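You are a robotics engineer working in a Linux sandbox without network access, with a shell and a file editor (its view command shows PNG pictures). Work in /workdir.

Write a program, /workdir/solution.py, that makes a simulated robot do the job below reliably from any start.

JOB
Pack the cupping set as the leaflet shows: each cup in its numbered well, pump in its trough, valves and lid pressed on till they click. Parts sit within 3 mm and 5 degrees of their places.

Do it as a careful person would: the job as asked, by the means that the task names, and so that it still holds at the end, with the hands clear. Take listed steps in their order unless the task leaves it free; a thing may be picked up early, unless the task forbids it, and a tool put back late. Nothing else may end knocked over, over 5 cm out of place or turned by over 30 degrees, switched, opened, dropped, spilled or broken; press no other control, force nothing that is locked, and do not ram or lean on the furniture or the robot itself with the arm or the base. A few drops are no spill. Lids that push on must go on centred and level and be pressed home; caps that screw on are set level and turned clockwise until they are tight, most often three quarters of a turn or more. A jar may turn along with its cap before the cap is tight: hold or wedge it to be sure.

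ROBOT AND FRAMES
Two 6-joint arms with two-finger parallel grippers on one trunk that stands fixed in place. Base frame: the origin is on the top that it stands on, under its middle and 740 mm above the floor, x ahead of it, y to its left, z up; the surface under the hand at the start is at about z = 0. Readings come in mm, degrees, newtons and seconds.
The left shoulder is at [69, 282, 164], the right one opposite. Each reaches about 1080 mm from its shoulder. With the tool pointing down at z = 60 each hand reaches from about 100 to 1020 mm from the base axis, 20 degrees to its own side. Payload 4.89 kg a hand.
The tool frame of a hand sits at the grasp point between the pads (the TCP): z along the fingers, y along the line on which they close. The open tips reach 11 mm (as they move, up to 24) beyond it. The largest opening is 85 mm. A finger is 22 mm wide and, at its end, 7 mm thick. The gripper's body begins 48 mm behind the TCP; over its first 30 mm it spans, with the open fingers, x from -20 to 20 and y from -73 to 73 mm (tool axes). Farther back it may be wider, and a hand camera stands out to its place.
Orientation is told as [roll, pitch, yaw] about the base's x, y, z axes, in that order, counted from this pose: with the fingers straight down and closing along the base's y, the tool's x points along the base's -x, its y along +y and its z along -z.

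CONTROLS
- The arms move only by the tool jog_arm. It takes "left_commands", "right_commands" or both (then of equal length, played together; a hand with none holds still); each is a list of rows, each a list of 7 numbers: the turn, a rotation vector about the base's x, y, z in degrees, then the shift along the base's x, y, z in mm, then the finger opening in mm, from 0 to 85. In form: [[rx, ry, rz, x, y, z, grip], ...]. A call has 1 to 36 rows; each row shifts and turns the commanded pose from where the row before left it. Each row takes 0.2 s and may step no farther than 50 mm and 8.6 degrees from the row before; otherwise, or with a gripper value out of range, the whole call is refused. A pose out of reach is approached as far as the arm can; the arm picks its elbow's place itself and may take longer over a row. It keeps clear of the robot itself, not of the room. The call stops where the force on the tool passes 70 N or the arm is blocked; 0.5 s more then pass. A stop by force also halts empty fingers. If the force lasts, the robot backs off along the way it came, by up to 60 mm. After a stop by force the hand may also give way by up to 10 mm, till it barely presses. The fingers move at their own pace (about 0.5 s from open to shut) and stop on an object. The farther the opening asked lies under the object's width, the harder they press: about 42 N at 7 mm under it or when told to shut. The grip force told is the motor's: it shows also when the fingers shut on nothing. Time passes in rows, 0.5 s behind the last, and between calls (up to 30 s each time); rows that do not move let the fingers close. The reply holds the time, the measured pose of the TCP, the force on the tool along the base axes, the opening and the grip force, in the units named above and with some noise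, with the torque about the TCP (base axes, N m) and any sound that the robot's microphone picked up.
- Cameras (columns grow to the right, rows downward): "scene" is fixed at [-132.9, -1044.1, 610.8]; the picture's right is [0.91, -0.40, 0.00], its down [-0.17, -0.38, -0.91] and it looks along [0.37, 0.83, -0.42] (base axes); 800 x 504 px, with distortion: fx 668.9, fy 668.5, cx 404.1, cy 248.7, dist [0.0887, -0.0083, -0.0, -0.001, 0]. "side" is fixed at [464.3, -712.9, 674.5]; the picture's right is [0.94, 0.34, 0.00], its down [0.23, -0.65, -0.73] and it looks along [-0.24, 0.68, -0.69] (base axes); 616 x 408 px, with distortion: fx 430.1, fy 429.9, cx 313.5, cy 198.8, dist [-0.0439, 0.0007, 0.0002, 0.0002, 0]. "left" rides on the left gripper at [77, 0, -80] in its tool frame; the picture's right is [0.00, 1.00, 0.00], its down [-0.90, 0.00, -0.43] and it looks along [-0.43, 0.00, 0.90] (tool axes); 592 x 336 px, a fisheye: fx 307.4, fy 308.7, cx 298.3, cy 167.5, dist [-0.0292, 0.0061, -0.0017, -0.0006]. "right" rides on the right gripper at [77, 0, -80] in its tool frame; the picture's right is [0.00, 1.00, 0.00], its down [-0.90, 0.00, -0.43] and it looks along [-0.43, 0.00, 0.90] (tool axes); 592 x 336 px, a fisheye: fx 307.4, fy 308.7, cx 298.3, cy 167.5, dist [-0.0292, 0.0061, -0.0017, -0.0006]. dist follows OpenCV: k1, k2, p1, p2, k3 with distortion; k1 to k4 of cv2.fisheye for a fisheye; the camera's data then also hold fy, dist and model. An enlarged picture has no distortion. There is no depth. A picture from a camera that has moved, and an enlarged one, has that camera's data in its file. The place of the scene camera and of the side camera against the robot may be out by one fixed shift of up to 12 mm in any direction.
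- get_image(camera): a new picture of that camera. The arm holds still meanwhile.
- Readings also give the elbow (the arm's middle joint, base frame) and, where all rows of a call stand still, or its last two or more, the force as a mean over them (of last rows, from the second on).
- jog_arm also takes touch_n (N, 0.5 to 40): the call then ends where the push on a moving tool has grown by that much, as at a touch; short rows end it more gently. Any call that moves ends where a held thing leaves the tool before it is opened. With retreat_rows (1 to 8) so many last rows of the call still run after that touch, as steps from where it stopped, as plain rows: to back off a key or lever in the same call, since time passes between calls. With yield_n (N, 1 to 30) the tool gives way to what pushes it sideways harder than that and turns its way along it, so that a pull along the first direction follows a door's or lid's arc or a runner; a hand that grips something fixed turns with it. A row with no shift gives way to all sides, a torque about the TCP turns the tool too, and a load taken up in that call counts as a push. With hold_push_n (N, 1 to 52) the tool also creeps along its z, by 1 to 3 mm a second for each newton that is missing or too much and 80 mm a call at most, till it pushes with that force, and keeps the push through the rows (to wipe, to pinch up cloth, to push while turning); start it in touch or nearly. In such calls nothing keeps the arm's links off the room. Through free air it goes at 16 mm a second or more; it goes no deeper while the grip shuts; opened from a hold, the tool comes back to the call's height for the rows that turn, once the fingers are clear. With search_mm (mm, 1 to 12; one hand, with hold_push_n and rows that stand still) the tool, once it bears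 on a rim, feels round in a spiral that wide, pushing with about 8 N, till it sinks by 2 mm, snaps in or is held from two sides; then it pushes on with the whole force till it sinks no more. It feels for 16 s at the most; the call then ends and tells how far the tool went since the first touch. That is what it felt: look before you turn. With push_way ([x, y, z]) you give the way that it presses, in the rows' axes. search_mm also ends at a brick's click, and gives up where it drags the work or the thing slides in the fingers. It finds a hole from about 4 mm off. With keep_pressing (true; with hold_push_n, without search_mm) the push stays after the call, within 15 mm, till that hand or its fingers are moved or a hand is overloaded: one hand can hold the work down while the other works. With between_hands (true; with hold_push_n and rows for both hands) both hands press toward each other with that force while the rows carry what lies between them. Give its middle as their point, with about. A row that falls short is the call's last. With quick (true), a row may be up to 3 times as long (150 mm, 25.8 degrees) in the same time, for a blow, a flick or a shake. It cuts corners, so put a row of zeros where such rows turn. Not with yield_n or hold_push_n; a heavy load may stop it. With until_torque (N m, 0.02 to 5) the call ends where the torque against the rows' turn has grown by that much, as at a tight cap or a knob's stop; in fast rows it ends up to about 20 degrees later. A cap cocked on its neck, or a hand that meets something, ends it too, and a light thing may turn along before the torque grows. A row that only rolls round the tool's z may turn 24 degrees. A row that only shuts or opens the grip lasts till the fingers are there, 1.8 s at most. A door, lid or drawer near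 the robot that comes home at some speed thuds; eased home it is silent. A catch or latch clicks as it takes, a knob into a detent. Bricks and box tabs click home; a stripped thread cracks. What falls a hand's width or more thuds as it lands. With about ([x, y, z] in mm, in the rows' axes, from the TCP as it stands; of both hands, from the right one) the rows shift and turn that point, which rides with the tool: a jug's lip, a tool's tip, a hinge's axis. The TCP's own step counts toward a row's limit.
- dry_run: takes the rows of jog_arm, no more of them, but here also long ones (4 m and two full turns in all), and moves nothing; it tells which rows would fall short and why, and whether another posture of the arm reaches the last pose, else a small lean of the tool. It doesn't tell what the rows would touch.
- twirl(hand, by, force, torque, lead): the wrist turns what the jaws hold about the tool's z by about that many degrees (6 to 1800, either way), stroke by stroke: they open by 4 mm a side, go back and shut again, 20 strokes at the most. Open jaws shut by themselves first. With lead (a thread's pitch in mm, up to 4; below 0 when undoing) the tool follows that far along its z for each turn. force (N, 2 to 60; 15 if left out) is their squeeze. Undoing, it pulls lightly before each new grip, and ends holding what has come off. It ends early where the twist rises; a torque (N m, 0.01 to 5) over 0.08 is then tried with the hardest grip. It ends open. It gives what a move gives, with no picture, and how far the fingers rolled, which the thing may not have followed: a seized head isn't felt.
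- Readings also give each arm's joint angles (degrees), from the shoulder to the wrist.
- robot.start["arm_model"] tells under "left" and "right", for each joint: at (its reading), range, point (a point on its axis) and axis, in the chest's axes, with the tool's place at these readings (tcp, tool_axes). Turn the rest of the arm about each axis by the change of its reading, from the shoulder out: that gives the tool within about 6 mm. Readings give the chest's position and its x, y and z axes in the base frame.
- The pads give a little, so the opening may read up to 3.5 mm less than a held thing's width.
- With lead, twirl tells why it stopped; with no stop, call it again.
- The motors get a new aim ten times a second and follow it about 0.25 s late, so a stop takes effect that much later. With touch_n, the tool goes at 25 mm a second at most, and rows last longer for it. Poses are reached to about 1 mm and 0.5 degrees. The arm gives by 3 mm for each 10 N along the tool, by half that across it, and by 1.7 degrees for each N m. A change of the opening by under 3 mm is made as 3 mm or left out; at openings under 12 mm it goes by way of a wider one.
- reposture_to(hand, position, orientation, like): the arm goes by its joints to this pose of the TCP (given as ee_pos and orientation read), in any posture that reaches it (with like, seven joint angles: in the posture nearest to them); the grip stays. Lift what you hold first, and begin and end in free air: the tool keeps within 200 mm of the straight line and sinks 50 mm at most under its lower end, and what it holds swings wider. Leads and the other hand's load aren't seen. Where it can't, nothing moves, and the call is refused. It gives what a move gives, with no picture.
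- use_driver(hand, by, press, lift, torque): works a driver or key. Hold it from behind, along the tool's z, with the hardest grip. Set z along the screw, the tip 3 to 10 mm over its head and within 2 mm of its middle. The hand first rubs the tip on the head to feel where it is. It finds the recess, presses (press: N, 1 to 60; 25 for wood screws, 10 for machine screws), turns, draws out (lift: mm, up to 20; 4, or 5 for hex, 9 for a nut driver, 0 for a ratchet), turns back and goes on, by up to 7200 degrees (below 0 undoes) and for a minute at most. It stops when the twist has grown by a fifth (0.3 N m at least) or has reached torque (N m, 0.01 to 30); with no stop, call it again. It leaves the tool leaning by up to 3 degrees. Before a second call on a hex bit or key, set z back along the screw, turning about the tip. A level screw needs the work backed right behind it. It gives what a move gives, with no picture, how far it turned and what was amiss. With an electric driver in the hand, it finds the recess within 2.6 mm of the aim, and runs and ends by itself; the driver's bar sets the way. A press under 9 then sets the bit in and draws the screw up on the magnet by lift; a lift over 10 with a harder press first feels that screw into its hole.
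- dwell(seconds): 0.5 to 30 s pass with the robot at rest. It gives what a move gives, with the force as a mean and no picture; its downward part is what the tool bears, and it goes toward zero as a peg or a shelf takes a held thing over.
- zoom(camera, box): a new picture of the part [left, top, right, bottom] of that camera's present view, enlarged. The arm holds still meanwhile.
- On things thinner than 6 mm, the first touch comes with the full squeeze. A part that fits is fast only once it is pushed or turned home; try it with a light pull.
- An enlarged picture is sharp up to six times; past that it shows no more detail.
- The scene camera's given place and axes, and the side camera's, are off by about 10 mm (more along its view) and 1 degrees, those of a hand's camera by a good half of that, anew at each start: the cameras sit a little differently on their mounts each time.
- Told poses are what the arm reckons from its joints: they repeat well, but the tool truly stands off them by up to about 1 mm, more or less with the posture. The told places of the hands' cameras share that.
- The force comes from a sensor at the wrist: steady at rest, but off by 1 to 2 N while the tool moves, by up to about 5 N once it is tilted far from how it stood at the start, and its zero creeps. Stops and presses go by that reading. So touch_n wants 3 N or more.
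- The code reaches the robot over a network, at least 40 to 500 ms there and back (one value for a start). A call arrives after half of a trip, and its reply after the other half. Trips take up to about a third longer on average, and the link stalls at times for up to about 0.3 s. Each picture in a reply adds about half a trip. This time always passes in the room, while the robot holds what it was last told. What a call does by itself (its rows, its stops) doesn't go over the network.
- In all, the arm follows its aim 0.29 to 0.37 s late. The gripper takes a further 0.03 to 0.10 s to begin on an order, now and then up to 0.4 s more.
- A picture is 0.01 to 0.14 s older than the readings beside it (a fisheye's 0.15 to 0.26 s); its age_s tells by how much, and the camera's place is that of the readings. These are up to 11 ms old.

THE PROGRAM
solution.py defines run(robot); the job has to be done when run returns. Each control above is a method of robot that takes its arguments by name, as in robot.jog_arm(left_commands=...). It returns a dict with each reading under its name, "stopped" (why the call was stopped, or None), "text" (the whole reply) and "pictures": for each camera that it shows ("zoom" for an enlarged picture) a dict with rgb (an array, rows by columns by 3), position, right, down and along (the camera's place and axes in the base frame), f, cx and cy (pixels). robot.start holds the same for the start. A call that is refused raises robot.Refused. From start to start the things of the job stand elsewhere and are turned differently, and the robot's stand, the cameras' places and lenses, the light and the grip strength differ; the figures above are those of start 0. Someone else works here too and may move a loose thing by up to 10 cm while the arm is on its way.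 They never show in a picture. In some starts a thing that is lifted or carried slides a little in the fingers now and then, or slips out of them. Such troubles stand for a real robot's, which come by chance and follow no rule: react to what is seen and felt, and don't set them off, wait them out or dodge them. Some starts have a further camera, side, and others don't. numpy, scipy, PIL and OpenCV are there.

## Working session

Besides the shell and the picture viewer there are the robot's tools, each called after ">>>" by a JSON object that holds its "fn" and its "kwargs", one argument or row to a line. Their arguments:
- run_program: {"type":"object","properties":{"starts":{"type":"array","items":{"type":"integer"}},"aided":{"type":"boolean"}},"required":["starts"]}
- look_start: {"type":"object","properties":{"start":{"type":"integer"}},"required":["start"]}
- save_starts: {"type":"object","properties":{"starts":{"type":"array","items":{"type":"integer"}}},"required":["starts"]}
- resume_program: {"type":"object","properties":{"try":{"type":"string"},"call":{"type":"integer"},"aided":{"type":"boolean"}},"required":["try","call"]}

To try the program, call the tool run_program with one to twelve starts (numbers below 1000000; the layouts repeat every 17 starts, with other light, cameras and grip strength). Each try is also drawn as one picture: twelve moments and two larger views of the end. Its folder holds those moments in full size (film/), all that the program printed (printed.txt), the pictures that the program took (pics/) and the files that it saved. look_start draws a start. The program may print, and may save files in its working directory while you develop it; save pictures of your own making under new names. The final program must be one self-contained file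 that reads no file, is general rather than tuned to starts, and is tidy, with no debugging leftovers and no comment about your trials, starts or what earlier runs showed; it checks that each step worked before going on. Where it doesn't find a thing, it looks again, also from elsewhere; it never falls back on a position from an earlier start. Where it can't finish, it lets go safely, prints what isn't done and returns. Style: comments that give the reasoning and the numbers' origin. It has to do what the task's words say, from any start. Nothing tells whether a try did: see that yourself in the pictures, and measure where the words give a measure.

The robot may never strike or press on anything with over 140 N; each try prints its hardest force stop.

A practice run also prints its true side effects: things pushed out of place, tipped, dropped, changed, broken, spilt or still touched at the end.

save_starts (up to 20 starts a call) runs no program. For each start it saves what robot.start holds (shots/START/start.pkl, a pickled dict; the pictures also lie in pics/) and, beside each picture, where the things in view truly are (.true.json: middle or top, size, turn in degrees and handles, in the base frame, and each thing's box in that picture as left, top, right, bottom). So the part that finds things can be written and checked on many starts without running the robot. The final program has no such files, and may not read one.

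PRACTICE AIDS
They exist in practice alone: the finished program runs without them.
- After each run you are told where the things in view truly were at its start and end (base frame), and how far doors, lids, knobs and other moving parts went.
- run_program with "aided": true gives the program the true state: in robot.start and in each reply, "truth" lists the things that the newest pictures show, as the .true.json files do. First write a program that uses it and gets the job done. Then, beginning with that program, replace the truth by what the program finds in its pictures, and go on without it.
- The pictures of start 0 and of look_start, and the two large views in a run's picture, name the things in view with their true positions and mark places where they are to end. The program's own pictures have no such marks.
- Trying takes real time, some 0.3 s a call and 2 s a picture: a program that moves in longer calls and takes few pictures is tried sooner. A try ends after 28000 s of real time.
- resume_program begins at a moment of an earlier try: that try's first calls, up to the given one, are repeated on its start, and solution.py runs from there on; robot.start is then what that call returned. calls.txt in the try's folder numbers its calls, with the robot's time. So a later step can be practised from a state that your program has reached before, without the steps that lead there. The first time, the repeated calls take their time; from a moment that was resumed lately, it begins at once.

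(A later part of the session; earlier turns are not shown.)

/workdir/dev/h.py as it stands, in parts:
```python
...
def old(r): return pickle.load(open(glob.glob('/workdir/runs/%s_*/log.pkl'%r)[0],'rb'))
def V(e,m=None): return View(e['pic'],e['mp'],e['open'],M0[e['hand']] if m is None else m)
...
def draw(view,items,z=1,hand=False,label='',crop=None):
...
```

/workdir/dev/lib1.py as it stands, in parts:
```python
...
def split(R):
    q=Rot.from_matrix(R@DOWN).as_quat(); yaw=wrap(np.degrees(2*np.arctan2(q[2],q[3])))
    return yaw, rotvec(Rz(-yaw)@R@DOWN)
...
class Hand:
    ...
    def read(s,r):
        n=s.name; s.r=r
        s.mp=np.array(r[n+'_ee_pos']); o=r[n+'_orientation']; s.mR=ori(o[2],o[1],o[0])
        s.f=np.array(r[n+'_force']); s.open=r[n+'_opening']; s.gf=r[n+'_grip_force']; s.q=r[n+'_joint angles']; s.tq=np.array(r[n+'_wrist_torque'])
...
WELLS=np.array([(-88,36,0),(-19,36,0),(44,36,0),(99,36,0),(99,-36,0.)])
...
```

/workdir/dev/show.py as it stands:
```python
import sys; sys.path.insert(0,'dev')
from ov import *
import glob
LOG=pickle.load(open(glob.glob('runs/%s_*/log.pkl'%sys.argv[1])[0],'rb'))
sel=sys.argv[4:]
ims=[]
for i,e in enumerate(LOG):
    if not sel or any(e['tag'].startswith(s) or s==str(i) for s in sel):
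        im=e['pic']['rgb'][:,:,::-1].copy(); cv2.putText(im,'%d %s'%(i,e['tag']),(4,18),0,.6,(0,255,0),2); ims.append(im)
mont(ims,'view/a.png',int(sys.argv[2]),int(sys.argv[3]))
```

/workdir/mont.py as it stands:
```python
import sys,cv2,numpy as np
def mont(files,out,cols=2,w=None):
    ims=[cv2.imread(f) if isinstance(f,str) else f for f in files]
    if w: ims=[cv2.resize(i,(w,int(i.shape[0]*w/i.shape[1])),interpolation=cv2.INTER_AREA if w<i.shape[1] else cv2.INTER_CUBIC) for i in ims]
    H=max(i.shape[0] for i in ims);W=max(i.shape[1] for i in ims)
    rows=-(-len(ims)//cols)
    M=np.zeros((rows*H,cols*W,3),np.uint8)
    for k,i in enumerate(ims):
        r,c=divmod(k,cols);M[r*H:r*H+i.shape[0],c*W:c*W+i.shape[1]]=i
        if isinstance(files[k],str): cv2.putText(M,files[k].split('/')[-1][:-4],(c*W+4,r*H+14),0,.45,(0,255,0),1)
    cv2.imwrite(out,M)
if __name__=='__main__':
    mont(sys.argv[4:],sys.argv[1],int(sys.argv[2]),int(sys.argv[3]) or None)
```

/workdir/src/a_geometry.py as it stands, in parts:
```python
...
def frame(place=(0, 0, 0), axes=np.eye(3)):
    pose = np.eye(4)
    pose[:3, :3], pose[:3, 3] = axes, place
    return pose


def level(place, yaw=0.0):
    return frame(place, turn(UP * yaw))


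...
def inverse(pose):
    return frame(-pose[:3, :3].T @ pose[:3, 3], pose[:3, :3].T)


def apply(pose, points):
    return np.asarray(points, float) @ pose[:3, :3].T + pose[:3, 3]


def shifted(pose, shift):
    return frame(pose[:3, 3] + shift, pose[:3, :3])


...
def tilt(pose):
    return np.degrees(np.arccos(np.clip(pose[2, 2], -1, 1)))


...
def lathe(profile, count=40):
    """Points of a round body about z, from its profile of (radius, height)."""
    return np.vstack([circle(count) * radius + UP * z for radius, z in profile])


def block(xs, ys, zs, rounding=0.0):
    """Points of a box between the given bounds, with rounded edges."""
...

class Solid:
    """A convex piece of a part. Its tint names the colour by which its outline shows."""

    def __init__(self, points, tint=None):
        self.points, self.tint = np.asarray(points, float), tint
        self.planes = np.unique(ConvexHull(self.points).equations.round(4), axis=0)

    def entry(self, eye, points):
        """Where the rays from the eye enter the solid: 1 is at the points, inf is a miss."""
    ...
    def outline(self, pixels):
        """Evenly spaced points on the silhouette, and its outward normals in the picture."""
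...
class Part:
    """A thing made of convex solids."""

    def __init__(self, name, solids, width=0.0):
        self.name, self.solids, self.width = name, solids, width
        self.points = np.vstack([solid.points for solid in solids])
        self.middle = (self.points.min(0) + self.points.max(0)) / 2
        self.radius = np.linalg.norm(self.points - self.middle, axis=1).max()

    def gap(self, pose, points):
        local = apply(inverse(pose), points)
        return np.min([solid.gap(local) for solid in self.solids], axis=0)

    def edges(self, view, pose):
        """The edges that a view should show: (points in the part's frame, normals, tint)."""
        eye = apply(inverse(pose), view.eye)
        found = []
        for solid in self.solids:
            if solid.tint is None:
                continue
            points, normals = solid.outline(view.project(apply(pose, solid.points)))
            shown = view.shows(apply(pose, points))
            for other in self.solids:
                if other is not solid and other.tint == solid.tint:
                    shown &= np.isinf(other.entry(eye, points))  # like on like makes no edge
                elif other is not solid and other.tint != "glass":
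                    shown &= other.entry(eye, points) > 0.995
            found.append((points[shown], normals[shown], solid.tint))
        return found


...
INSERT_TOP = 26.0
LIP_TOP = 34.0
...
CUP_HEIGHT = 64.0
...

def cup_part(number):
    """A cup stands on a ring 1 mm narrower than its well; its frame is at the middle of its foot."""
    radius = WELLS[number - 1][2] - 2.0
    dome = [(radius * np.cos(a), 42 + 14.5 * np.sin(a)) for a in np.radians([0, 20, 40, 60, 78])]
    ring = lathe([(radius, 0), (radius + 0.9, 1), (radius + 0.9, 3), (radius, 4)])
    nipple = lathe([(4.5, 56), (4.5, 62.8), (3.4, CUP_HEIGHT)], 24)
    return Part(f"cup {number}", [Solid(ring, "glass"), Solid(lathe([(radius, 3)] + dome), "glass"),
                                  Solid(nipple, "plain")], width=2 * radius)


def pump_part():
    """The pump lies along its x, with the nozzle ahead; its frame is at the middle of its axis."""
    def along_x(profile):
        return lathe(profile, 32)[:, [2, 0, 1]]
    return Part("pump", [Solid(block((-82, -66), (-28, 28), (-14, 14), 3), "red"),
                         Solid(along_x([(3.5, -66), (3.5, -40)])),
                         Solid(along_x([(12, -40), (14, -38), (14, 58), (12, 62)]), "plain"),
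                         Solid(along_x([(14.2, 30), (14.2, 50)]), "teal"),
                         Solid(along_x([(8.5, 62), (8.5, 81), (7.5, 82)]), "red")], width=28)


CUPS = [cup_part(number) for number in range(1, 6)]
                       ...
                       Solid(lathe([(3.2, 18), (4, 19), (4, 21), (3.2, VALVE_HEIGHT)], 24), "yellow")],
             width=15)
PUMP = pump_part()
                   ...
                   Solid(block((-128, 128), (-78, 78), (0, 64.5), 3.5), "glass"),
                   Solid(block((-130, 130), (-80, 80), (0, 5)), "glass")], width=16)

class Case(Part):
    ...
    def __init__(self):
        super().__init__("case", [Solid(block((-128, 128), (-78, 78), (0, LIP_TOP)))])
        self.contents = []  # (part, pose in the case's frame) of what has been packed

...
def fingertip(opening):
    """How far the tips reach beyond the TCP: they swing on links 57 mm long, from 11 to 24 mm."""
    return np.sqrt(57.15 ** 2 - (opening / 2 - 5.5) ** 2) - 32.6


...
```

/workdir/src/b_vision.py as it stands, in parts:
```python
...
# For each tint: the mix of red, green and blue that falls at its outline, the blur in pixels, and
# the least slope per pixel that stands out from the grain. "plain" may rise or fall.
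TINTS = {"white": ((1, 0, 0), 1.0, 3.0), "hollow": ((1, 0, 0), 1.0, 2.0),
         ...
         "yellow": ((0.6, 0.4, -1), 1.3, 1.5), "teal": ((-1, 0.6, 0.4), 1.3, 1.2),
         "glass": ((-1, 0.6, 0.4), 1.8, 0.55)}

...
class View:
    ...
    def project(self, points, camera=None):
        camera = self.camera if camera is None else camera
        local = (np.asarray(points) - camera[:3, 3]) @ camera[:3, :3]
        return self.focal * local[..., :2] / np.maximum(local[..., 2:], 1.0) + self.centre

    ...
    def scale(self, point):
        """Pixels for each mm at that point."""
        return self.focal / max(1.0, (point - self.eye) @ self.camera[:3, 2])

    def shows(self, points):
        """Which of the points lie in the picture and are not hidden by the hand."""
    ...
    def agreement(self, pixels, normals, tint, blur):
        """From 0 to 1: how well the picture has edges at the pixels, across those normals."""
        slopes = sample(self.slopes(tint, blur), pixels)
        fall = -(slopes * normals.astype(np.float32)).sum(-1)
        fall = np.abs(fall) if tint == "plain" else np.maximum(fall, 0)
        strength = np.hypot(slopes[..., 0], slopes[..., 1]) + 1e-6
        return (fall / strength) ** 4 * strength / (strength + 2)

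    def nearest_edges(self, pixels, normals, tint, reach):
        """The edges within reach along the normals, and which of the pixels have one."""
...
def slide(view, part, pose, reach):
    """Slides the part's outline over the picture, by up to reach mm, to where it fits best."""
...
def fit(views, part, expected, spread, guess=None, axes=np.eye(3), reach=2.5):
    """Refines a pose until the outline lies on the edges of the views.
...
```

View /workdir/view/a.png

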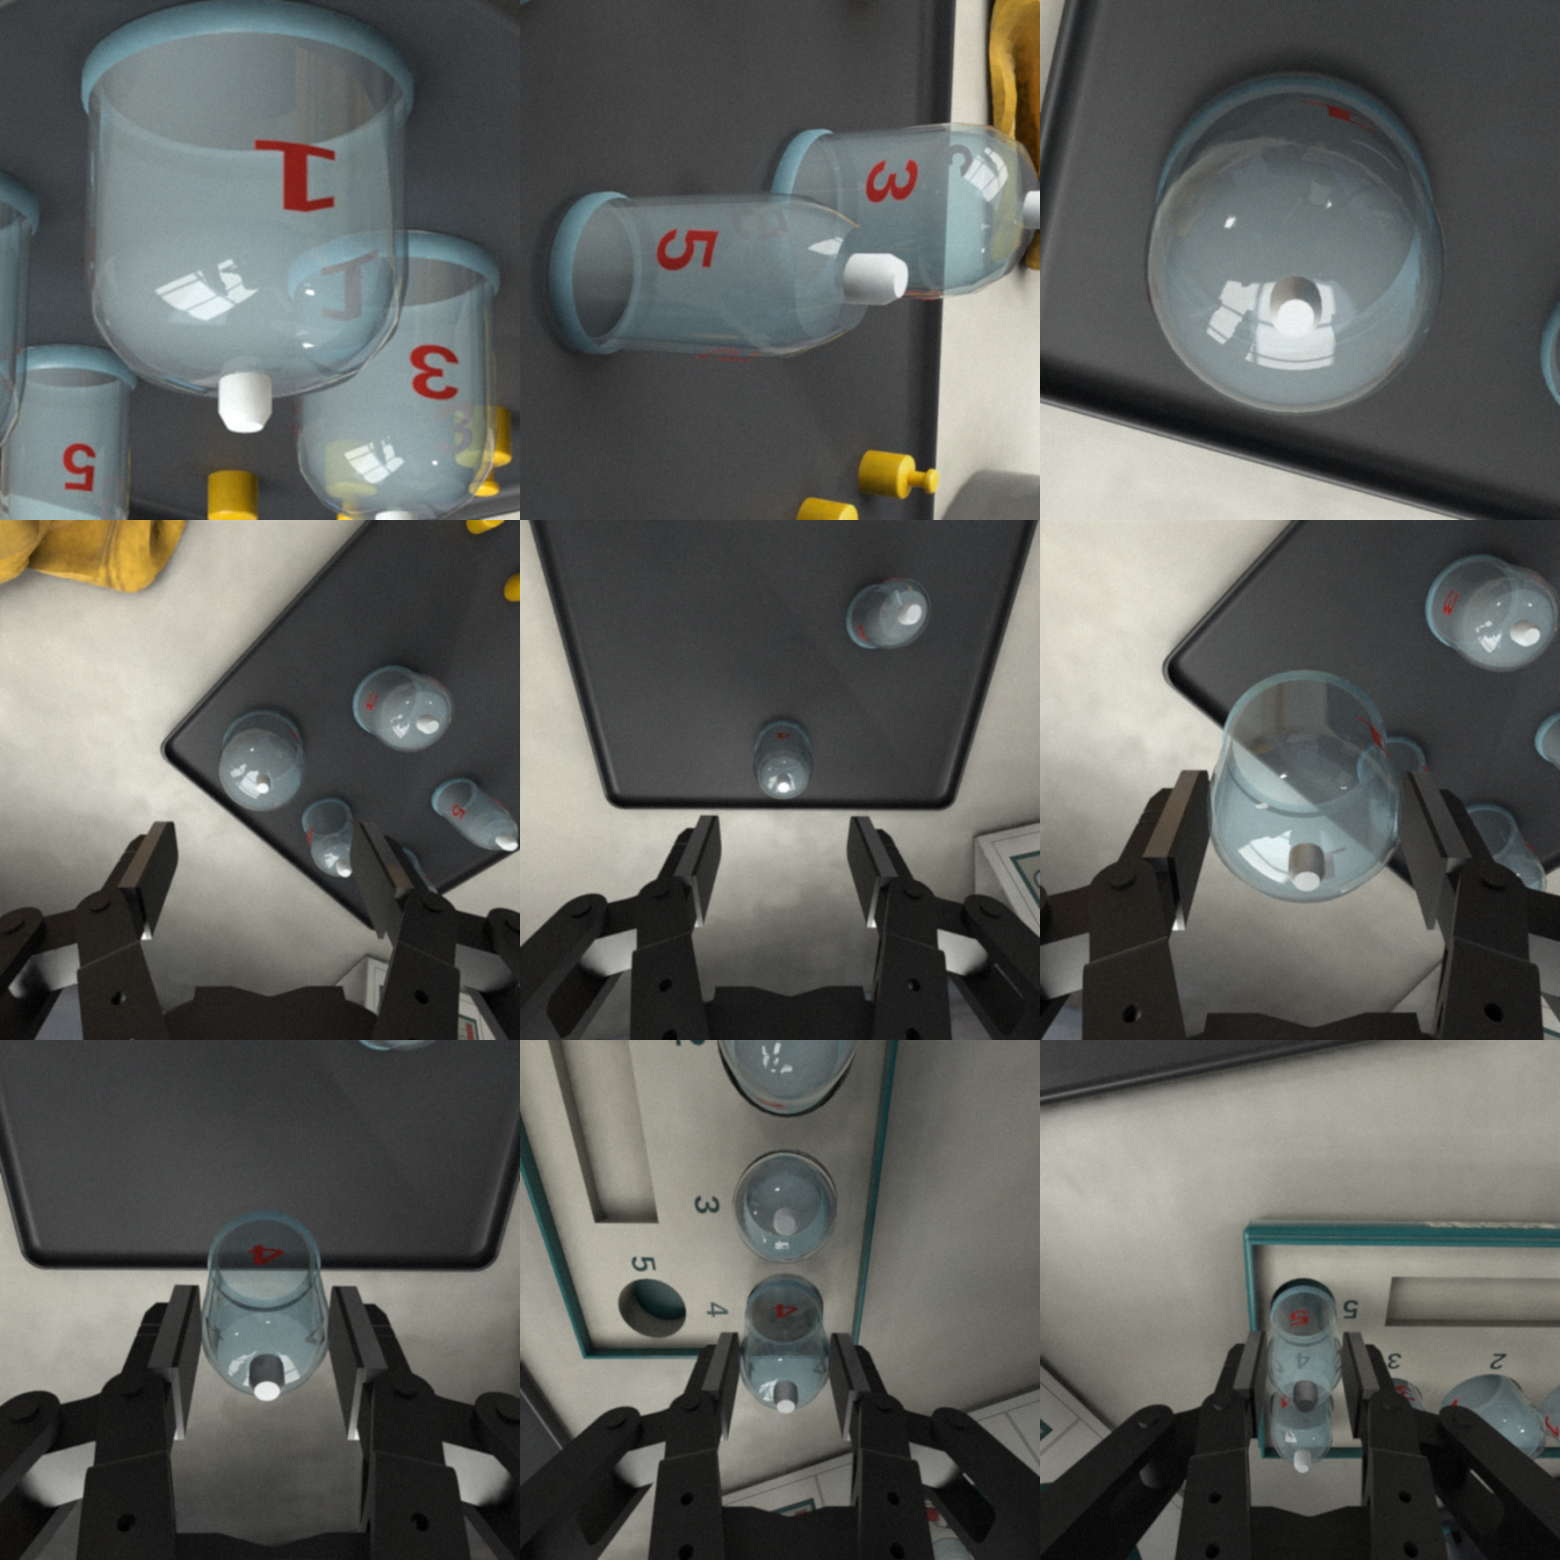

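```bash
cd /workdir; cat > dev/t7.py <<'E'
exec(open('/workdir/dev/h.py').read())
L8=old('008');L3=old('003');L9=old('009')
CP=[(387,-381),(433,-228),(316,-323),(415,-306),(349,-229)]
Es=[(L8[i],k) for i,k in enumerate((0,0,4,4,2,2,1,1,3,3))]+[(L3[1],0),(L3[2],4),(L3[4],1)]
Vs=[(V(e),k) for e,k in Es]
names='ro rz w z0 f1 z1 f2 z2 f3 z3 nr nz nt'.split()
g=np.array([.9,3,-.5,41,.93,47,.72,52,.4,55,4.4,61,3.3])
def cup(g,k):
    globals().update(dict(zip(names,g))); R=WELLS[k][2]-2
    return Part('c',[Solid(lathe([(R+ro-.7,0),(R+ro,.8),(R+ro,rz),(R+ro-.7,rz+.8)]),'glass'),Solid(lathe([(R+w,3),(R+w,z0),(R*f1,z1),(R*f2,z2),(R*f3,z3),(4,56.3)]),'plain'),Solid(lathe([(nr,56),(nr,nz),(nt,64)],24),'yellow')])
P=[level([*CP[k],4]) for v,k in Vs]
def support(part,v,p,pairs):
    out=[]
    for k,(n,px_) in pairs.items():
        u=v.project(apply(p,part.solids[k].points)); out.append(((n@u.T).max(1)-(n*px_).sum(1)))
    return np.concatenate(out)
TINTS['yellow']=TINTS['plain']
for it in range(5):
    obs=[]
    for (v,kk),p in zip(Vs,P):
        o={}; part=cup(g,kk)
        sc=v.scale(apply(p,part.middle))
        for k,s in enumerate(part.solids):
            pts,n=s.outline(v.project(apply(p,s.points))); m=v.shows(apply(p,pts)); eye=apply(inverse(p),v.eye)
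            if k==0: m&=np.isinf(part.solids[1].entry(eye,pts))
            if k==1: m&=(pts[:,2]>6)&(pts[:,2]<55.5)
            if k==2: m&=pts[:,2]>57
            pts,n=pts[m],n[m]
            if len(pts):
                q,ok=v.nearest_edges(v.project(apply(p,pts)),n,'glass' if k==0 else 'plain',max(2.5,(1.5 if it<3 else .8)*sc)); o[k]=(n[ok],q[ok])
        obs.append((o,sc))
    g0=g.copy()
    def res(x):
        D=x[len(g):].reshape(-1,3); parts=[cup(x[:len(g)],k) for k in range(5)]
        return np.concatenate([support(parts[k],v,level(np.r_[CP[k],4]+d),o)/sc for (v,k),d,(o,sc) in zip(Vs,D,obs)]+[D.ravel()*1.,(x[:len(g)]-g0)*.3])
    if it==0: x=np.r_[g,np.zeros(3*len(Vs))]
    r=least_squares(res,x,loss='soft_l1',f_scale=.2,max_nfev=6); x=r.x; g=x[:len(g)]
    P=[level(np.r_[CP[k],4]+d) for (v,k),d in zip(Vs,x[len(g):].reshape(-1,3))]
    print({k:round(float(a),2) for k,a in zip(names,g)},np.median(abs(r.fun)))
print(x[len(g):].reshape(-1,3).T)
mont([draw(v,[(cup(g,k),p)]) for (v,k),p in list(zip(Vs,P))[0:12:2]],'view/b.png',3,560)
E
time python dev/t7.py
```

```text
{'ro': 1.0, 'rz': 3.39, 'w': -0.49, 'z0': 40.98, 'f1': 0.85, 'z1': 46.85, 'f2': 0.74, 'z2': 51.73, 'f3': 0.35, 'z3': 54.98, 'nr': 4.42, 'nz': 61.14, 'nt': 3.14} 0.17460502228035144
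{'ro': 1.06, 'rz': 4.31, 'w': -0.43, 'z0': 40.39, 'f1': 0.85, 'z1': 46.91, 'f2': 0.71, 'z2': 52.06, 'f3': 0.35, 'z3': 55.06, 'nr': 4.4, 'nz': 61.15, 'nt': 2.63} 0.13189362942307342
{'ro': 1.07, 'rz': 4.41, 'w': -0.39, 'z0': 40.23, 'f1': 0.84, 'z1': 46.72, 'f2': 0.72, 'z2': 51.91, 'f3': 0.35, 'z3': 55.06, 'nr': 4.4, 'nz': 61.41, 'nt': 2.46} 0.12217006872419992
{'ro': 1.08, 'rz': 4.33, 'w': -0.37, 'z0': 40.07, 'f1': 0.85, 'z1': 46.89, 'f2': 0.72, 'z2': 52.0, 'f3': 0.55, 'z3': 53.65, 'nr': 4.38, 'nz': 61.43, 'nt': 2.63} 0.1140429571873858
{'ro': 1.09, 'rz': 4.31, 'w': -0.37, 'z0': 39.97, 'f1': 0.83, 'z1': 47.97, 'f2': 0.71, 'z2': 52.08, 'f3': 0.56, 'z3': 53.33, 'nr': 4.37, 'nz': 61.62, 'nt': 2.53} 0.10542174750196641
[[-0.6  -0.29  0.1   0.27  1.44 -0.35  0.05  0.    0.11  0.12  0.43  0.51  0.48]
 [ 0.08 -0.04 -0.36  1.92 -0.16 -0.35 -0.23 -0.   -2.99  0.01 -0.27  0.19  0.06]
 [ 0.56 -0.2   0.2   0.   -0.24 -0.46  0.3  -0.   -0.9   0.26 -0.41  0.24  0.62]]
real	0m18.606s
user	0m20.606s
sys	0m0.156s
```

View /workdir/view/b.png

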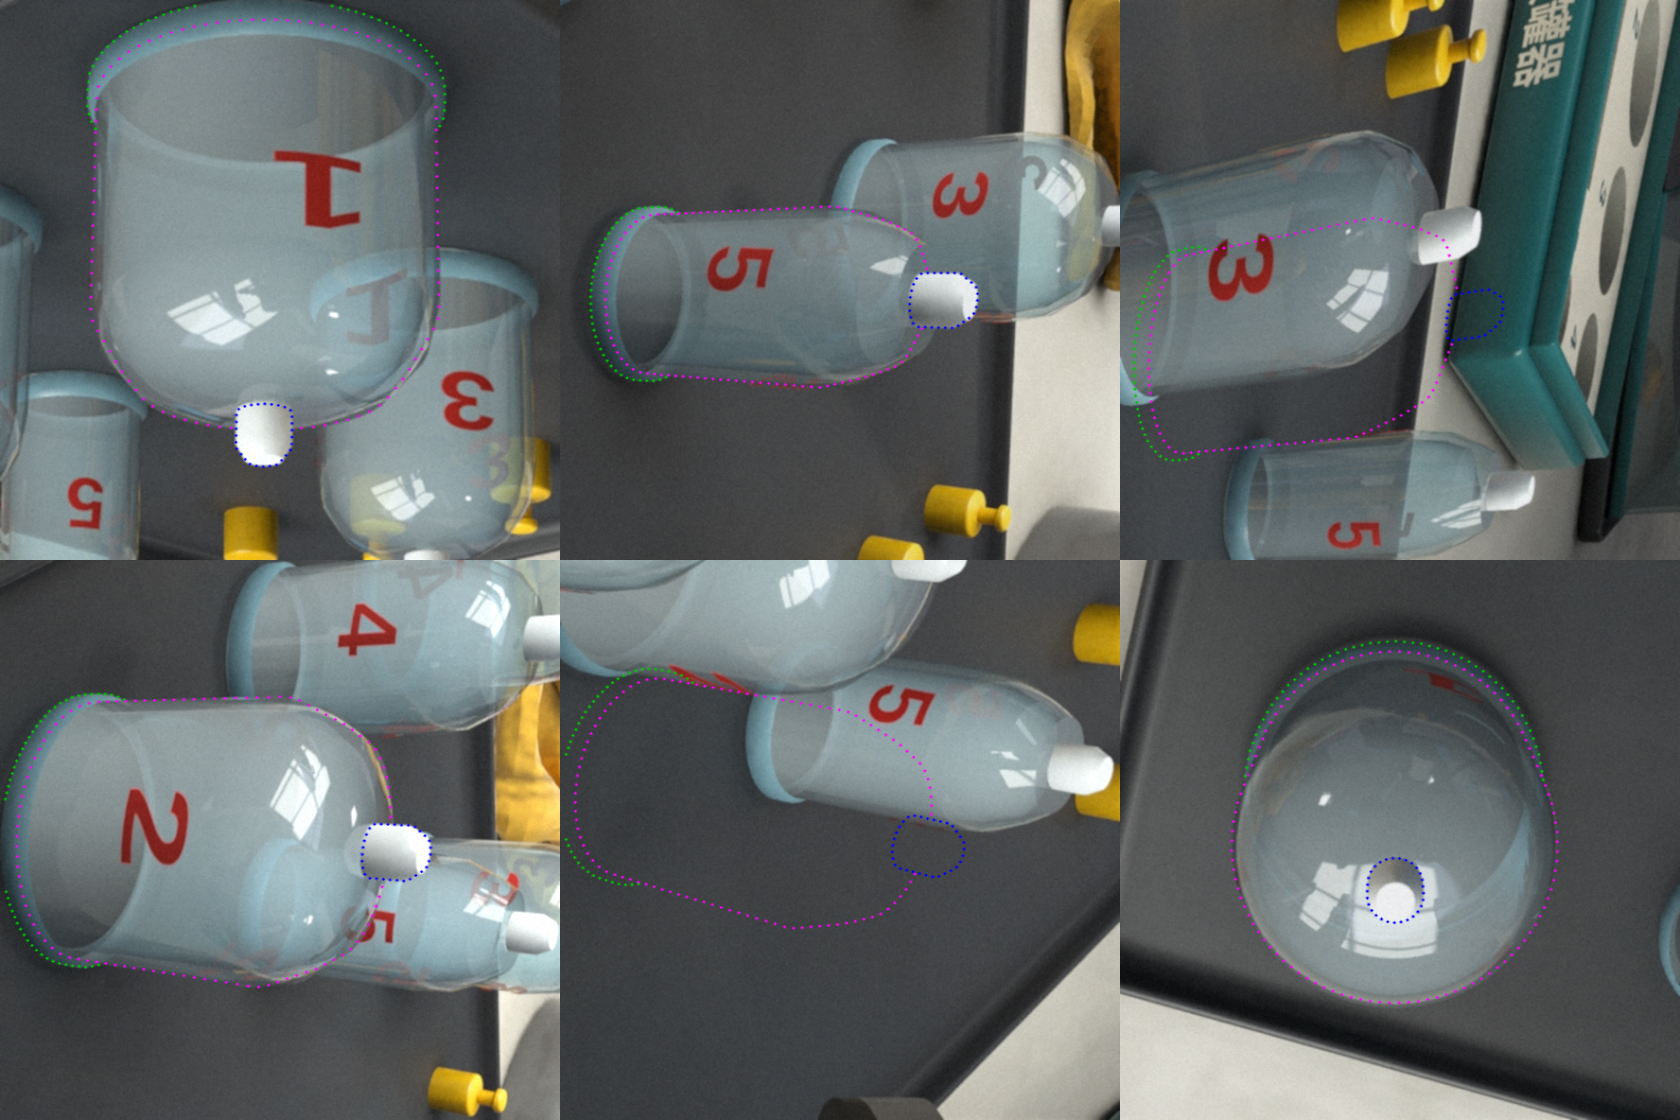

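```bash
cd /workdir; python - <<'E'
exec(open('/workdir/dev/h.py').read())
L8=old('008')
for i in range(10):
    e=L8[i]; v=V(e)
    print(i,e['tag'],[(t['name'][:8],t['centre'],t['tilt']) for t in e['truth'] if t['name']==e['tag']], v.eye-e['pic']['position'], e['pic'].get('age_s'))
E
tail -20 runs/008_start0/printed.txt; cat dev/e6.py | head -20
```

```text
0 largest suction cup [('largest ', [387.0, -381.0, 36.0], 0)] [ 5.8  -4.23  5.98] 0.209
1 largest suction cup [('largest ', [387.0, -381.0, 36.0], 0)] [3.56 0.02 8.92] 0.208
2 smallest suction cup [('smallest', [349.0, -229.0, 36.0], 0)] [2.33 7.13 5.31] 0.195
3 smallest suction cup [('smallest', [363.0, -277.0, 36.0], 0)] [1.99 3.   8.99] 0.184
4 middle suction cup [('middle s', [300.0, -347.0, 36.0], 0)] [-0.   -7.32  5.54] 0.184
5 middle suction cup [('middle s', [300.0, -347.0, 36.0], 0)] [ 0.02 -4.01  8.84] 0.183
6 large suction cup [('large su', [433.0, -228.0, 36.0], 0)] [3.75 6.84 4.97] 0.182
7 large suction cup [('large su', [414.0, -342.0, 36.0], 0)] [3.   3.56 8.64] 0.215
8 small suction cup [('small su', [420.0, -388.0, 36.0], 0)] [ 7.54 -3.04  6.82] 0.189
9 small suction cup [('small su', [420.0, -388.0, 36.0], 0)] [ 1.99 -2.16  9.52] 0.188
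middle suction cup right t 36.5 err [   8.4  -83.4 -110.6] p [ 324.8 -408.8   37.5] o [8.2, -3.9, -11.1] f [-0.3 -0.8 -0.2] tq [ 0.11 -0.06  0.  ] open 85.2 0.1 q [-38.1, -25.0, 0.0, 158.9, 133.7, 80.9, -27.3] {}
large suction cup right t 45.5 err [   7.2  -82.3 -112.3] p [ 473.9 -119.3   57.8] o [46.1, 10.5, 151.2] f [-0.1 -0.7  1.1] tq [0.16 0.05 0.01] open 85.2 0.0 q [33.2, 36.0, 0.0, 88.2, 84.0, 116.7, -103.6] {}
large suction cup right t 49.0 err [  9.9 -80.5 -87.8] p [ 443.3 -306.1   60.3] o [12.8, -2.9, 147.9] f [-6.8 10.1 64. ] tq [-2.23  1.71 -0.48] open 85.2 0.0 q [2.5, 6.7, 0.0, 127.6, 124.5, 98.8, -145.0] {}
STOPPED stopped in row 7 (right hand): the arm was blocked (hand on something outside); the commanded pose is now the measured one
small suction cup right t 55.8 err [-60.6 -66.7 -65.8] p [ 545.4 -406.4  104.3] o [37.1, 7.7, 60.2] f [-2.1 -0.1  2. ] tq [-0.04 -0.23 -0.11] open 85.2 0.1 q [-15.8, 26.3, 0.0, 92.5, 81.0, 87.5, -74.2] {}
small suction cup right t 59.3 err [-61.5 -67.9 -66. ] p [ 355.9 -374.3   82.1] o [-0.2, -6.4, 59.7] f [ 0.3 -0.1 -0.5] tq [0.02 0.03 0.  ] open 85.2 0.1 q [-23.7, -22.9, 0.0, 149.7, 127.7, 83.6, -83.3] {}
 right t 70.3 err [  25.2 -340.9   89.5] p [ 317.3 -346.5  232.8] o [-9.5, -9.9, 161.1] f [-0.2 -0.3 -0.2] tq [ 0.05 -0.04 -0.03] open 85.2 0.0 q [-23.6, -34.2, 0.0, 128.4, 83.6, 81.3, 175.3] {}
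 right t 73.9 err [  25.2 -340.8   88.5] p [ 286.2 -522.6  214.3] o [-58.3, -13.1, 171.4] f [-0.5  0.8 -0.6] tq [ 0.04 -0.05 -0.1 ] open 85.2 0.0 q [-74.7, -6.8, 0.0, 121.4, 56.3, 76.4, 113.5] {}
 right t 79.0 err [  25.5 -341.3   89.9] p [ 355.5 -361.3  239.9] o [-58.6, -13.1, -88.7] f [-1.3 -1.1  0.2] tq [ 0.1  -0.01 -0.14] open 85.2 0.0 q [-4.9, 9.7, 0.0, 100.4, 51.4, 102.0, 98.0] {}
 right t 81.8 err [  25.5 -341.3   89.9] p [ 355.5 -361.3  239.9] o [-58.6, -13.1, -88.7] f [-1.2 -1.2  0.2] tq [ 0.1   0.   -0.16] open 60.0 0.0 q [-4.9, 9.7, 0.0, 100.4, 51.4, 102.0, 98.0] {}
 right t 84.7 err [  25.5 -341.3   89.8] p [ 355.5 -361.3  239.8] o [-58.6, -13.1, -88.7] f [-1.2 -1.1  0.3] tq [ 0.09 -0.01 -0.15] open 40.0 0.0 q [-4.9, 9.7, 0.0, 100.4, 51.4, 102.0, 98.0] {}
 right t 87.5 err [  25.5 -341.3   89.8] p [ 355.5 -361.3  239.8] o [-58.6, -13.1, -88.7] f [-1.2 -1.3  0.4] tq [ 0.11 -0.01 -0.18] open 19.9 0.0 q [-4.9, 9.7, 0.0, 100.4, 51.4, 102.0, 98.0] {}
 right t 90.4 err [  25.5 -341.3   89.8] p [ 355.5 -361.3  239.8] o [-58.6, -13.1, -88.7] f [-1.1 -0.9  0.2] tq [ 0.07  0.   -0.13] open 0.0 31.6 q [-4.9, 9.7, 0.0, 100.4, 51.4, 102.0, 98.0] {}
 left t 100.0 err [-0.3 -0.5 -0.8] p [272.7 239.6 162.2] o [-0.2, -30.1, 90.2] f [1.9 2.3 0.1] tq [-0.23  0.26  0.12] open 85.2 0.0 q [33.6, -14.0, 0.0, 130.4, 98.7, 114.7, 127.6] {}
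 left t 104.5 err [-0.8 -1.5 -0.4] p [242.7 332.5 163.4] o [-0.2, 9.9, 162.9] f [-0.2 -0.2  0.2] tq [ 0.02 -0.01 -0.01] open 85.2 0.0 q [-28.0, -68.4, 0.0, 148.3, 87.1, 83.2, 135.3] {}
 left t 107.5 err [-0.7 -1.1 -0.7] p [345.6 301.5 230. ] o [0.1, -15.1, 162.9] f [ 1.3  0.9 -1.2] tq [-0.1   0.24  0.06] open 85.2 0.1 q [0.4, -18.4, 0.0, 119.9, 87.0, 94.2, 163.9] {}
 left t 113.7 err [ 0.  -1.6 -1.6] p [454.4 174.  270.6] o [-0.3, -35.0, 100.0] f [ 1.8  1.8 -0.3] tq [-0.11  0.23  0.22] open 85.2 0.0 q [28.9, 10.0, 0.0, 90.8, 77.3, 116.7, 134.5] {}
 left t 117.0 err [-0.2 -1.7 -1.3] p [372.2 279.1 237.8] o [-0.1, -35.1, 60.1] f [0.9 1.  1.2] tq [-0.14  0.17  0.06] open 85.2 0.1 q [25.1, -18.8, 0.0, 129.2, 113.9, 125.0, 84.0] {}
 left t 120.8 err [-1.  -2.  -1.2] p [438.  369.5 295.9] o [-0.2, 9.8, 19.9] f [ 0.1  0.3 -0.4] tq [-0.02  0.03  0.01] open 85.2 0.0 q [-13.8, -12.7, 0.0, 106.7, 84.2, 88.8, 6.0] {}
 left t 124.7 err [-1.3 -2.8 -1.3] p [402.9 376.3 295.5] o [0.0, -0.2, -40.0] f [0.7 0.2 0.5] tq [ 0.    0.11 -0.01] open 85.2 0.0 q [-15.6, -24.1, 0.0, 116.2, 92.2, 89.9, -55.7] {}
def run(robot):
    L,R=Hand(robot,'left'),Hand(robot,'right')
    T={t['name']:t for t in robot.start['truth']}
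    L.go([400,450,380],still=0)
    R.go([380,-250,300])
    for n,yaw in [('largest suction cup',120),('smallest suction cup',-90),('middle suction cup',100),('large suction cup',-100),('small suction cup',170)]:
        c=np.array(T[n]['centre'])
        R.go([380,-280,300],ori(yaw))
        R.view(c,330,yaw,-50); R.show(n); R.zoom_at(c,42,n)
        R.view(c,200,yaw,-10); R.show(n); R.zoom_at(c,42,n)
    c=np.array([264,-165,15.]); R.go([380,-280,300],ori(0));R.go([380,-280,300],ori(-90))
    R.view(c,300,-100,-48); R.show(); R.zoom_at(c,20,'valve')
    R.view(c,200,-100,0); R.show(); R.zoom_at(c,20,'valve')
    for g in (85,60,40,20,0):
        R.go([330,-20,150],ori(0),grip=g,still=4); R.show(); R.zoom([170,200,430,336],'fingers')
    R.go([330,-350,300],grip=85)
    c=np.array(T['hand suction pump']['centre'])
    L.go([350,300,300],ori(90))
    L.view(c,260,90,-30); L.show(); L.zoom_at(c,100,'pump')
    L.view(c,240,163,10); L.show(); L.zoom_at(c,100,'pump')
```

```bash
cd /workdir; python - <<'E'
s=open('src/a_geometry.py').read()
a=s.index('def cup_part'); b=s.index('def pump_part')
s=s[:a]+'''def cup_part(number):
    """A cup stands on a ring 1 mm narrower than its well; its frame is at the middle of its foot."""
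    radius = WELLS[number - 1][2] - 2.0
    ring = lathe([(radius + 0.4, 0), (radius + 1, 0.8), (radius + 1, 4.3), (radius + 0.3, 5)])
    dome = [((radius - 0.4) * np.cos(a), 40 + 16.3 * np.sin(a)) for a in np.radians([0, 23, 45, 68, 80])]
    nipple = lathe([(4.4, 56), (4.4, 61), (3, CUP_HEIGHT)], 24)
    solids = [Solid(ring, "glass"), Solid(lathe([(radius - 0.4, 3)] + dome), "clear"), Solid(nipple, "plain")]
    return Part(f"cup {number}", solids, "glass", width=2 * radius)


'''+s[b:]
s=s.replace('''                if other is not solid and other.tint == solid.tint:
                    shown &= np.isinf(other.entry(eye, points))  # like on like makes no edge
                elif other is not solid and other.tint != "glass":
                    shown &= other.entry(eye, points) > 0.995
''','''                if other is solid:
                    continue
                if other.tint == solid.tint or solid.tint in SEE_THROUGH:
                    shown &= np.isinf(other.entry(eye, points))  # no clear edge against the other
                elif other.tint not in SEE_THROUGH:
                    shown &= other.entry(eye, points) > 0.995
''')
s=s.replace('''class Solid:''','''SEE_THROUGH = ("glass", "clear")


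class Solid:''')
s=s.replace('''    """A thing made of convex solids."""

    def __init__(self, name, solids, width=0.0):
        self.name, self.solids, self.width = name, solids, width''','''    """A thing made of convex solids. It is spotted by those of its tint, and gripped across its width."""

    def __init__(self, name, solids, tint, width=0.0):
        self.name, self.solids, self.tint, self.width = name, solids, tint, width''')
s=s.replace('"red")], width=28)','"red")], "red", width=28)')
s=s.replace('''             width=15)''','''             "yellow", width=15)''')
s=s.replace('"glass")], width=16)','"glass")], "teal", width=16)')
s=s.replace('''        super().__init__("case", [Solid(block((-128, 128), (-78, 78), (0, LIP_TOP)))])''','''        walls = [block((-130, 130), (side * 77 - 3, side * 77 + 3), (0, LIP_TOP)) for side in (-1, 1)]
        walls += [block((side * 127 - 3, side * 127 + 3), (-80, 80), (0, LIP_TOP)) for side in (-1, 1)]
        insert = Solid(block((-124, 124), (-74, 74), (0, INSERT_TOP)))
        super().__init__("case", [Solid(wall, "teal") for wall in walls] + [insert], "teal")''')
open('src/a_geometry.py','w').write(s)
s=open('src/b_vision.py').read()
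s=s.replace('''"glass": ((-1, 0.6, 0.4), 1.8, 0.55)}''','''"glass": ((-1, 0.6, 0.4), 1.8, 0.55), "clear": ((0.4, 0.4, 0.2), 1.0, 1.2)}
EITHER_WAY = ("plain", "clear")  # these may be darker or brighter than what lies behind them''')
s=s.replace(' "plain" may rise or fall.','').replace('tint == "plain"','tint in EITHER_WAY')
open('src/b_vision.py','w').write(s)
E
cat > dev/t8.py <<'E'
exec(open('/workdir/dev/h.py').read())
L8=old('008');L3=old('003');L9=old('009')
CP=[(387,-381),(433,-228),(316,-323),(415,-306),(349,-229)]
for e,k in [(L8[0],0),(L8[1],0),(L8[2],4),(L3[1],0),(L3[2],4),(L3[4],1)]+[(L9[4*k],k) for k in range(5)]:
    v=V(e); p=level([*CP[k],4]); 
    o=[]
    for kk in range(5):
        sc,q=slide(v,CUPS[kk],shifted(p,[5,-6,0]),15); s,q=fit([v],CUPS[kk],q,[5,5,1,.1,.1,.01]); o.append('%.2f/%.2f'%(sc,s))
        if kk==k: r=q[:3,3]-p[:3,3]
    print(e['tag'][:10],k,o,r)
for k in range(5):
  for j in (1,2,3):
    e=L9[4*k+j]; v=V(e); p=frame(apply(v.tool,[0,0,31+fingertip(56-6*k)]))
    s,q=fit([v],CUPS[k],p,[3,.5,3,.5,3,.01],axes=v.tool[:3,:3]); print(e['tag'],'%.2f'%s,v.tool[:3,:3].T@(q-p)[:3,3],'%.1f'%tilt(q),end=' | ')
  print()
E
python dev/t8.py; python dev/show.py 012 3 560 9 10 12 13 14 17 11 18 4
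```

```text
largest su 0 ['0.64/0.80', '0.62/0.51', '0.46/0.41', '0.44/0.36', '0.46/0.34'] [-0.72  0.24  0.41]
largest su 0 ['0.74/0.92', '0.51/0.35', '0.39/0.23', '0.37/0.33', '0.35/0.28'] [-0.17 -0.25  0.46]
smallest s 4 ['0.22/0.20', '0.25/0.18', '0.30/0.23', '0.34/0.27', '0.58/0.81'] [ 0.08 -0.55  0.02]
largest su 0 ['0.61/0.80', '0.49/0.27', '0.39/0.27', '0.36/0.24', '0.33/0.18'] [ 0.39 -0.31 -1.05]
smallest s 4 ['0.19/0.12', '0.21/0.16', '0.26/0.20', '0.32/0.13', '0.49/0.79'] [ 0.59  0.22 -1.01]
large side 1 ['0.41/0.32', '0.62/0.86', '0.42/0.46', '0.35/0.26', '0.38/0.31'] [0.52 0.07 0.52]
precup0 0 ['0.58/0.61', '0.45/0.33', '0.39/0.33', '0.36/0.33', '0.35/0.21'] [-0.13 -0.5   0.82]
precup1 1 ['0.38/0.38', '0.59/0.79', '0.46/0.33', '0.40/0.35', '0.36/0.28'] [-0.29  0.32  0.98]
precup2 2 ['0.30/0.22', '0.30/0.21', '0.49/0.54', '0.39/0.37', '0.42/0.32'] [-0.06 -1.18 -1.29]
precup3 3 ['0.33/0.22', '0.37/0.20', '0.41/0.19', '0.58/0.89', '0.40/0.34'] [-0.55 -0.08  1.29]
precup4 4 ['0.21/0.13', '0.24/0.11', '0.30/0.21', '0.34/0.29', '0.61/0.75'] [-0.05 -0.12  0.19]
held0 0.74 [-0.1   0.17 -0.68] 0.4 | high0 0.62 [-0.1   0.06 -0.78] 0.6 | hover0 0.57 [ 0.54  0.1  -1.2 ] 0.5 | 
held1 0.74 [-0.11  0.09 -0.88] 0.5 | high1 0.58 [-0.36 -0.01 -0.27] 0.1 | hover1 0.65 [-0.17 -0.03 -0.56] 0.1 | 
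held2 0.72 [ 0.48  0.09 -0.55] 0.6 | high2 0.82 [ 0.37  0.04 -0.12] 0.3 | hover2 0.75 [ 0.38 -0.01 -0.2 ] 0.3 | 
held3 0.85 [ 0.54  0.09 -0.9 ] 0.5 | high3 0.80 [ 0.5  -0.08 -0.35] 0.1 | hover3 0.77 [ 0.4  -0.08 -0.41] 0.2 | 
held4 0.74 [ 0.15  0.05 -1.22] 0.6 | high4 0.74 [ 0.02 -0.02 -0.62] 0.4 | hover4 0.58 [-0.11  0.12 -0.37] 0.4 | 
```

View /workdir/view/a.png

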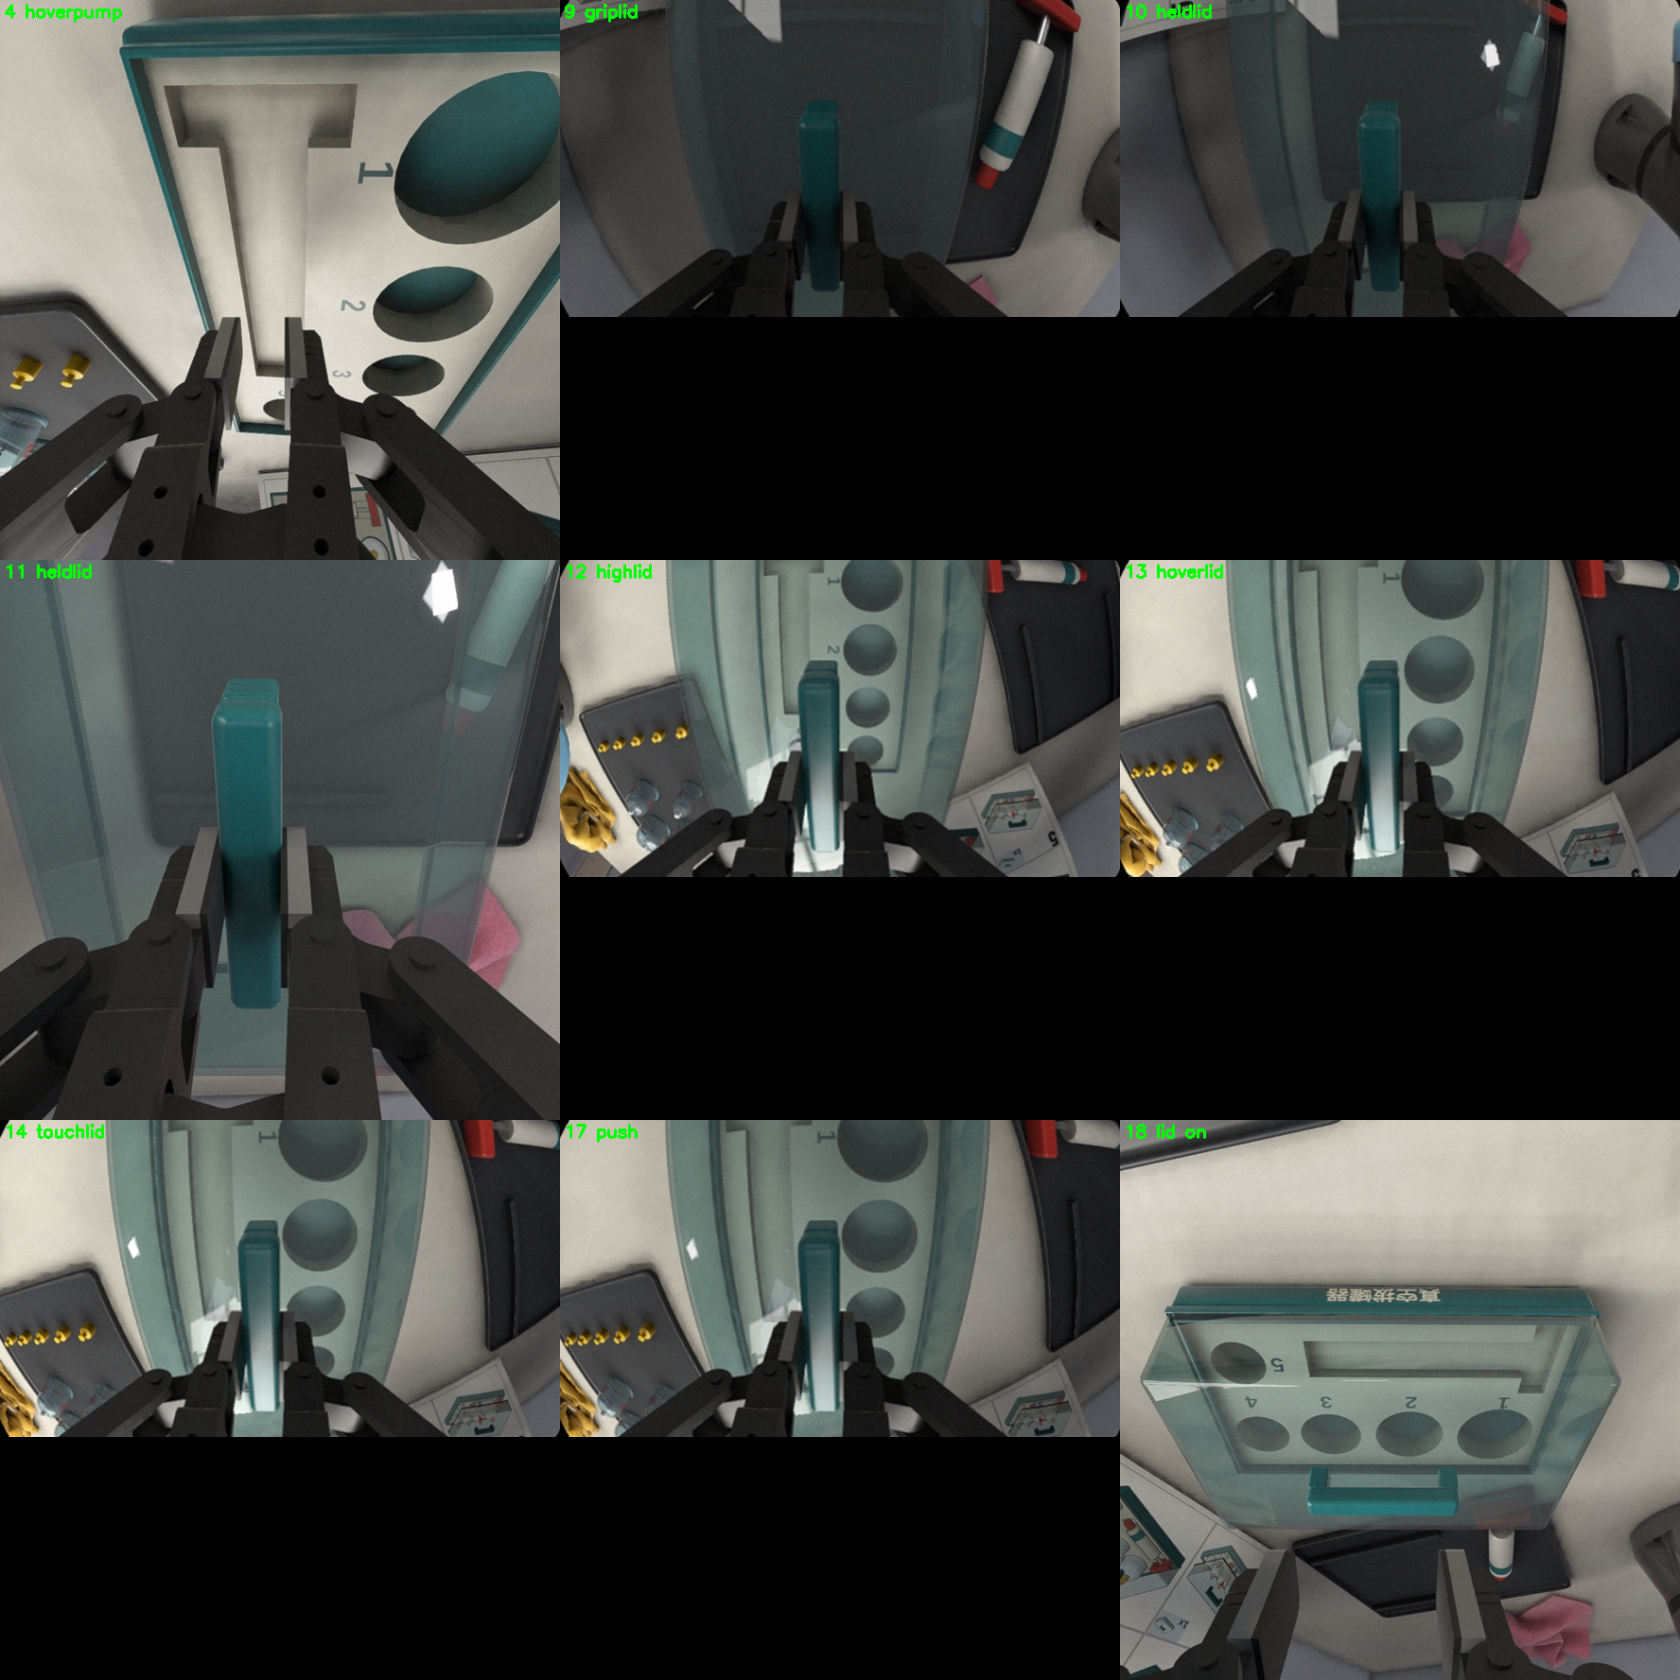

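>>> {"fn": "save_starts", "kwargs": {
  "starts": [101,202,303,404,5005,60006]
}}

```text
shots/101: start.pkl, pics/000_scene.true.json, pics/000_right.true.json, pics/000_left.true.json, pics/000_side.true.json
shots/202: start.pkl, pics/000_scene.true.json, pics/000_right.true.json, pics/000_left.true.json, pics/000_side.true.json
shots/303: start.pkl, pics/000_scene.true.json, pics/000_right.true.json, pics/000_left.true.json, pics/000_side.true.json
shots/404: start.pkl, pics/000_scene.true.json, pics/000_right.true.json, pics/000_left.true.json, pics/000_side.true.json
shots/5005: start.pkl, pics/000_scene.true.json, pics/000_right.true.json, pics/000_left.true.json, pics/000_side.true.json
shots/60006: start.pkl, pics/000_scene.true.json, pics/000_right.true.json, pics/000_left.true.json, pics/000_side.true.json
```

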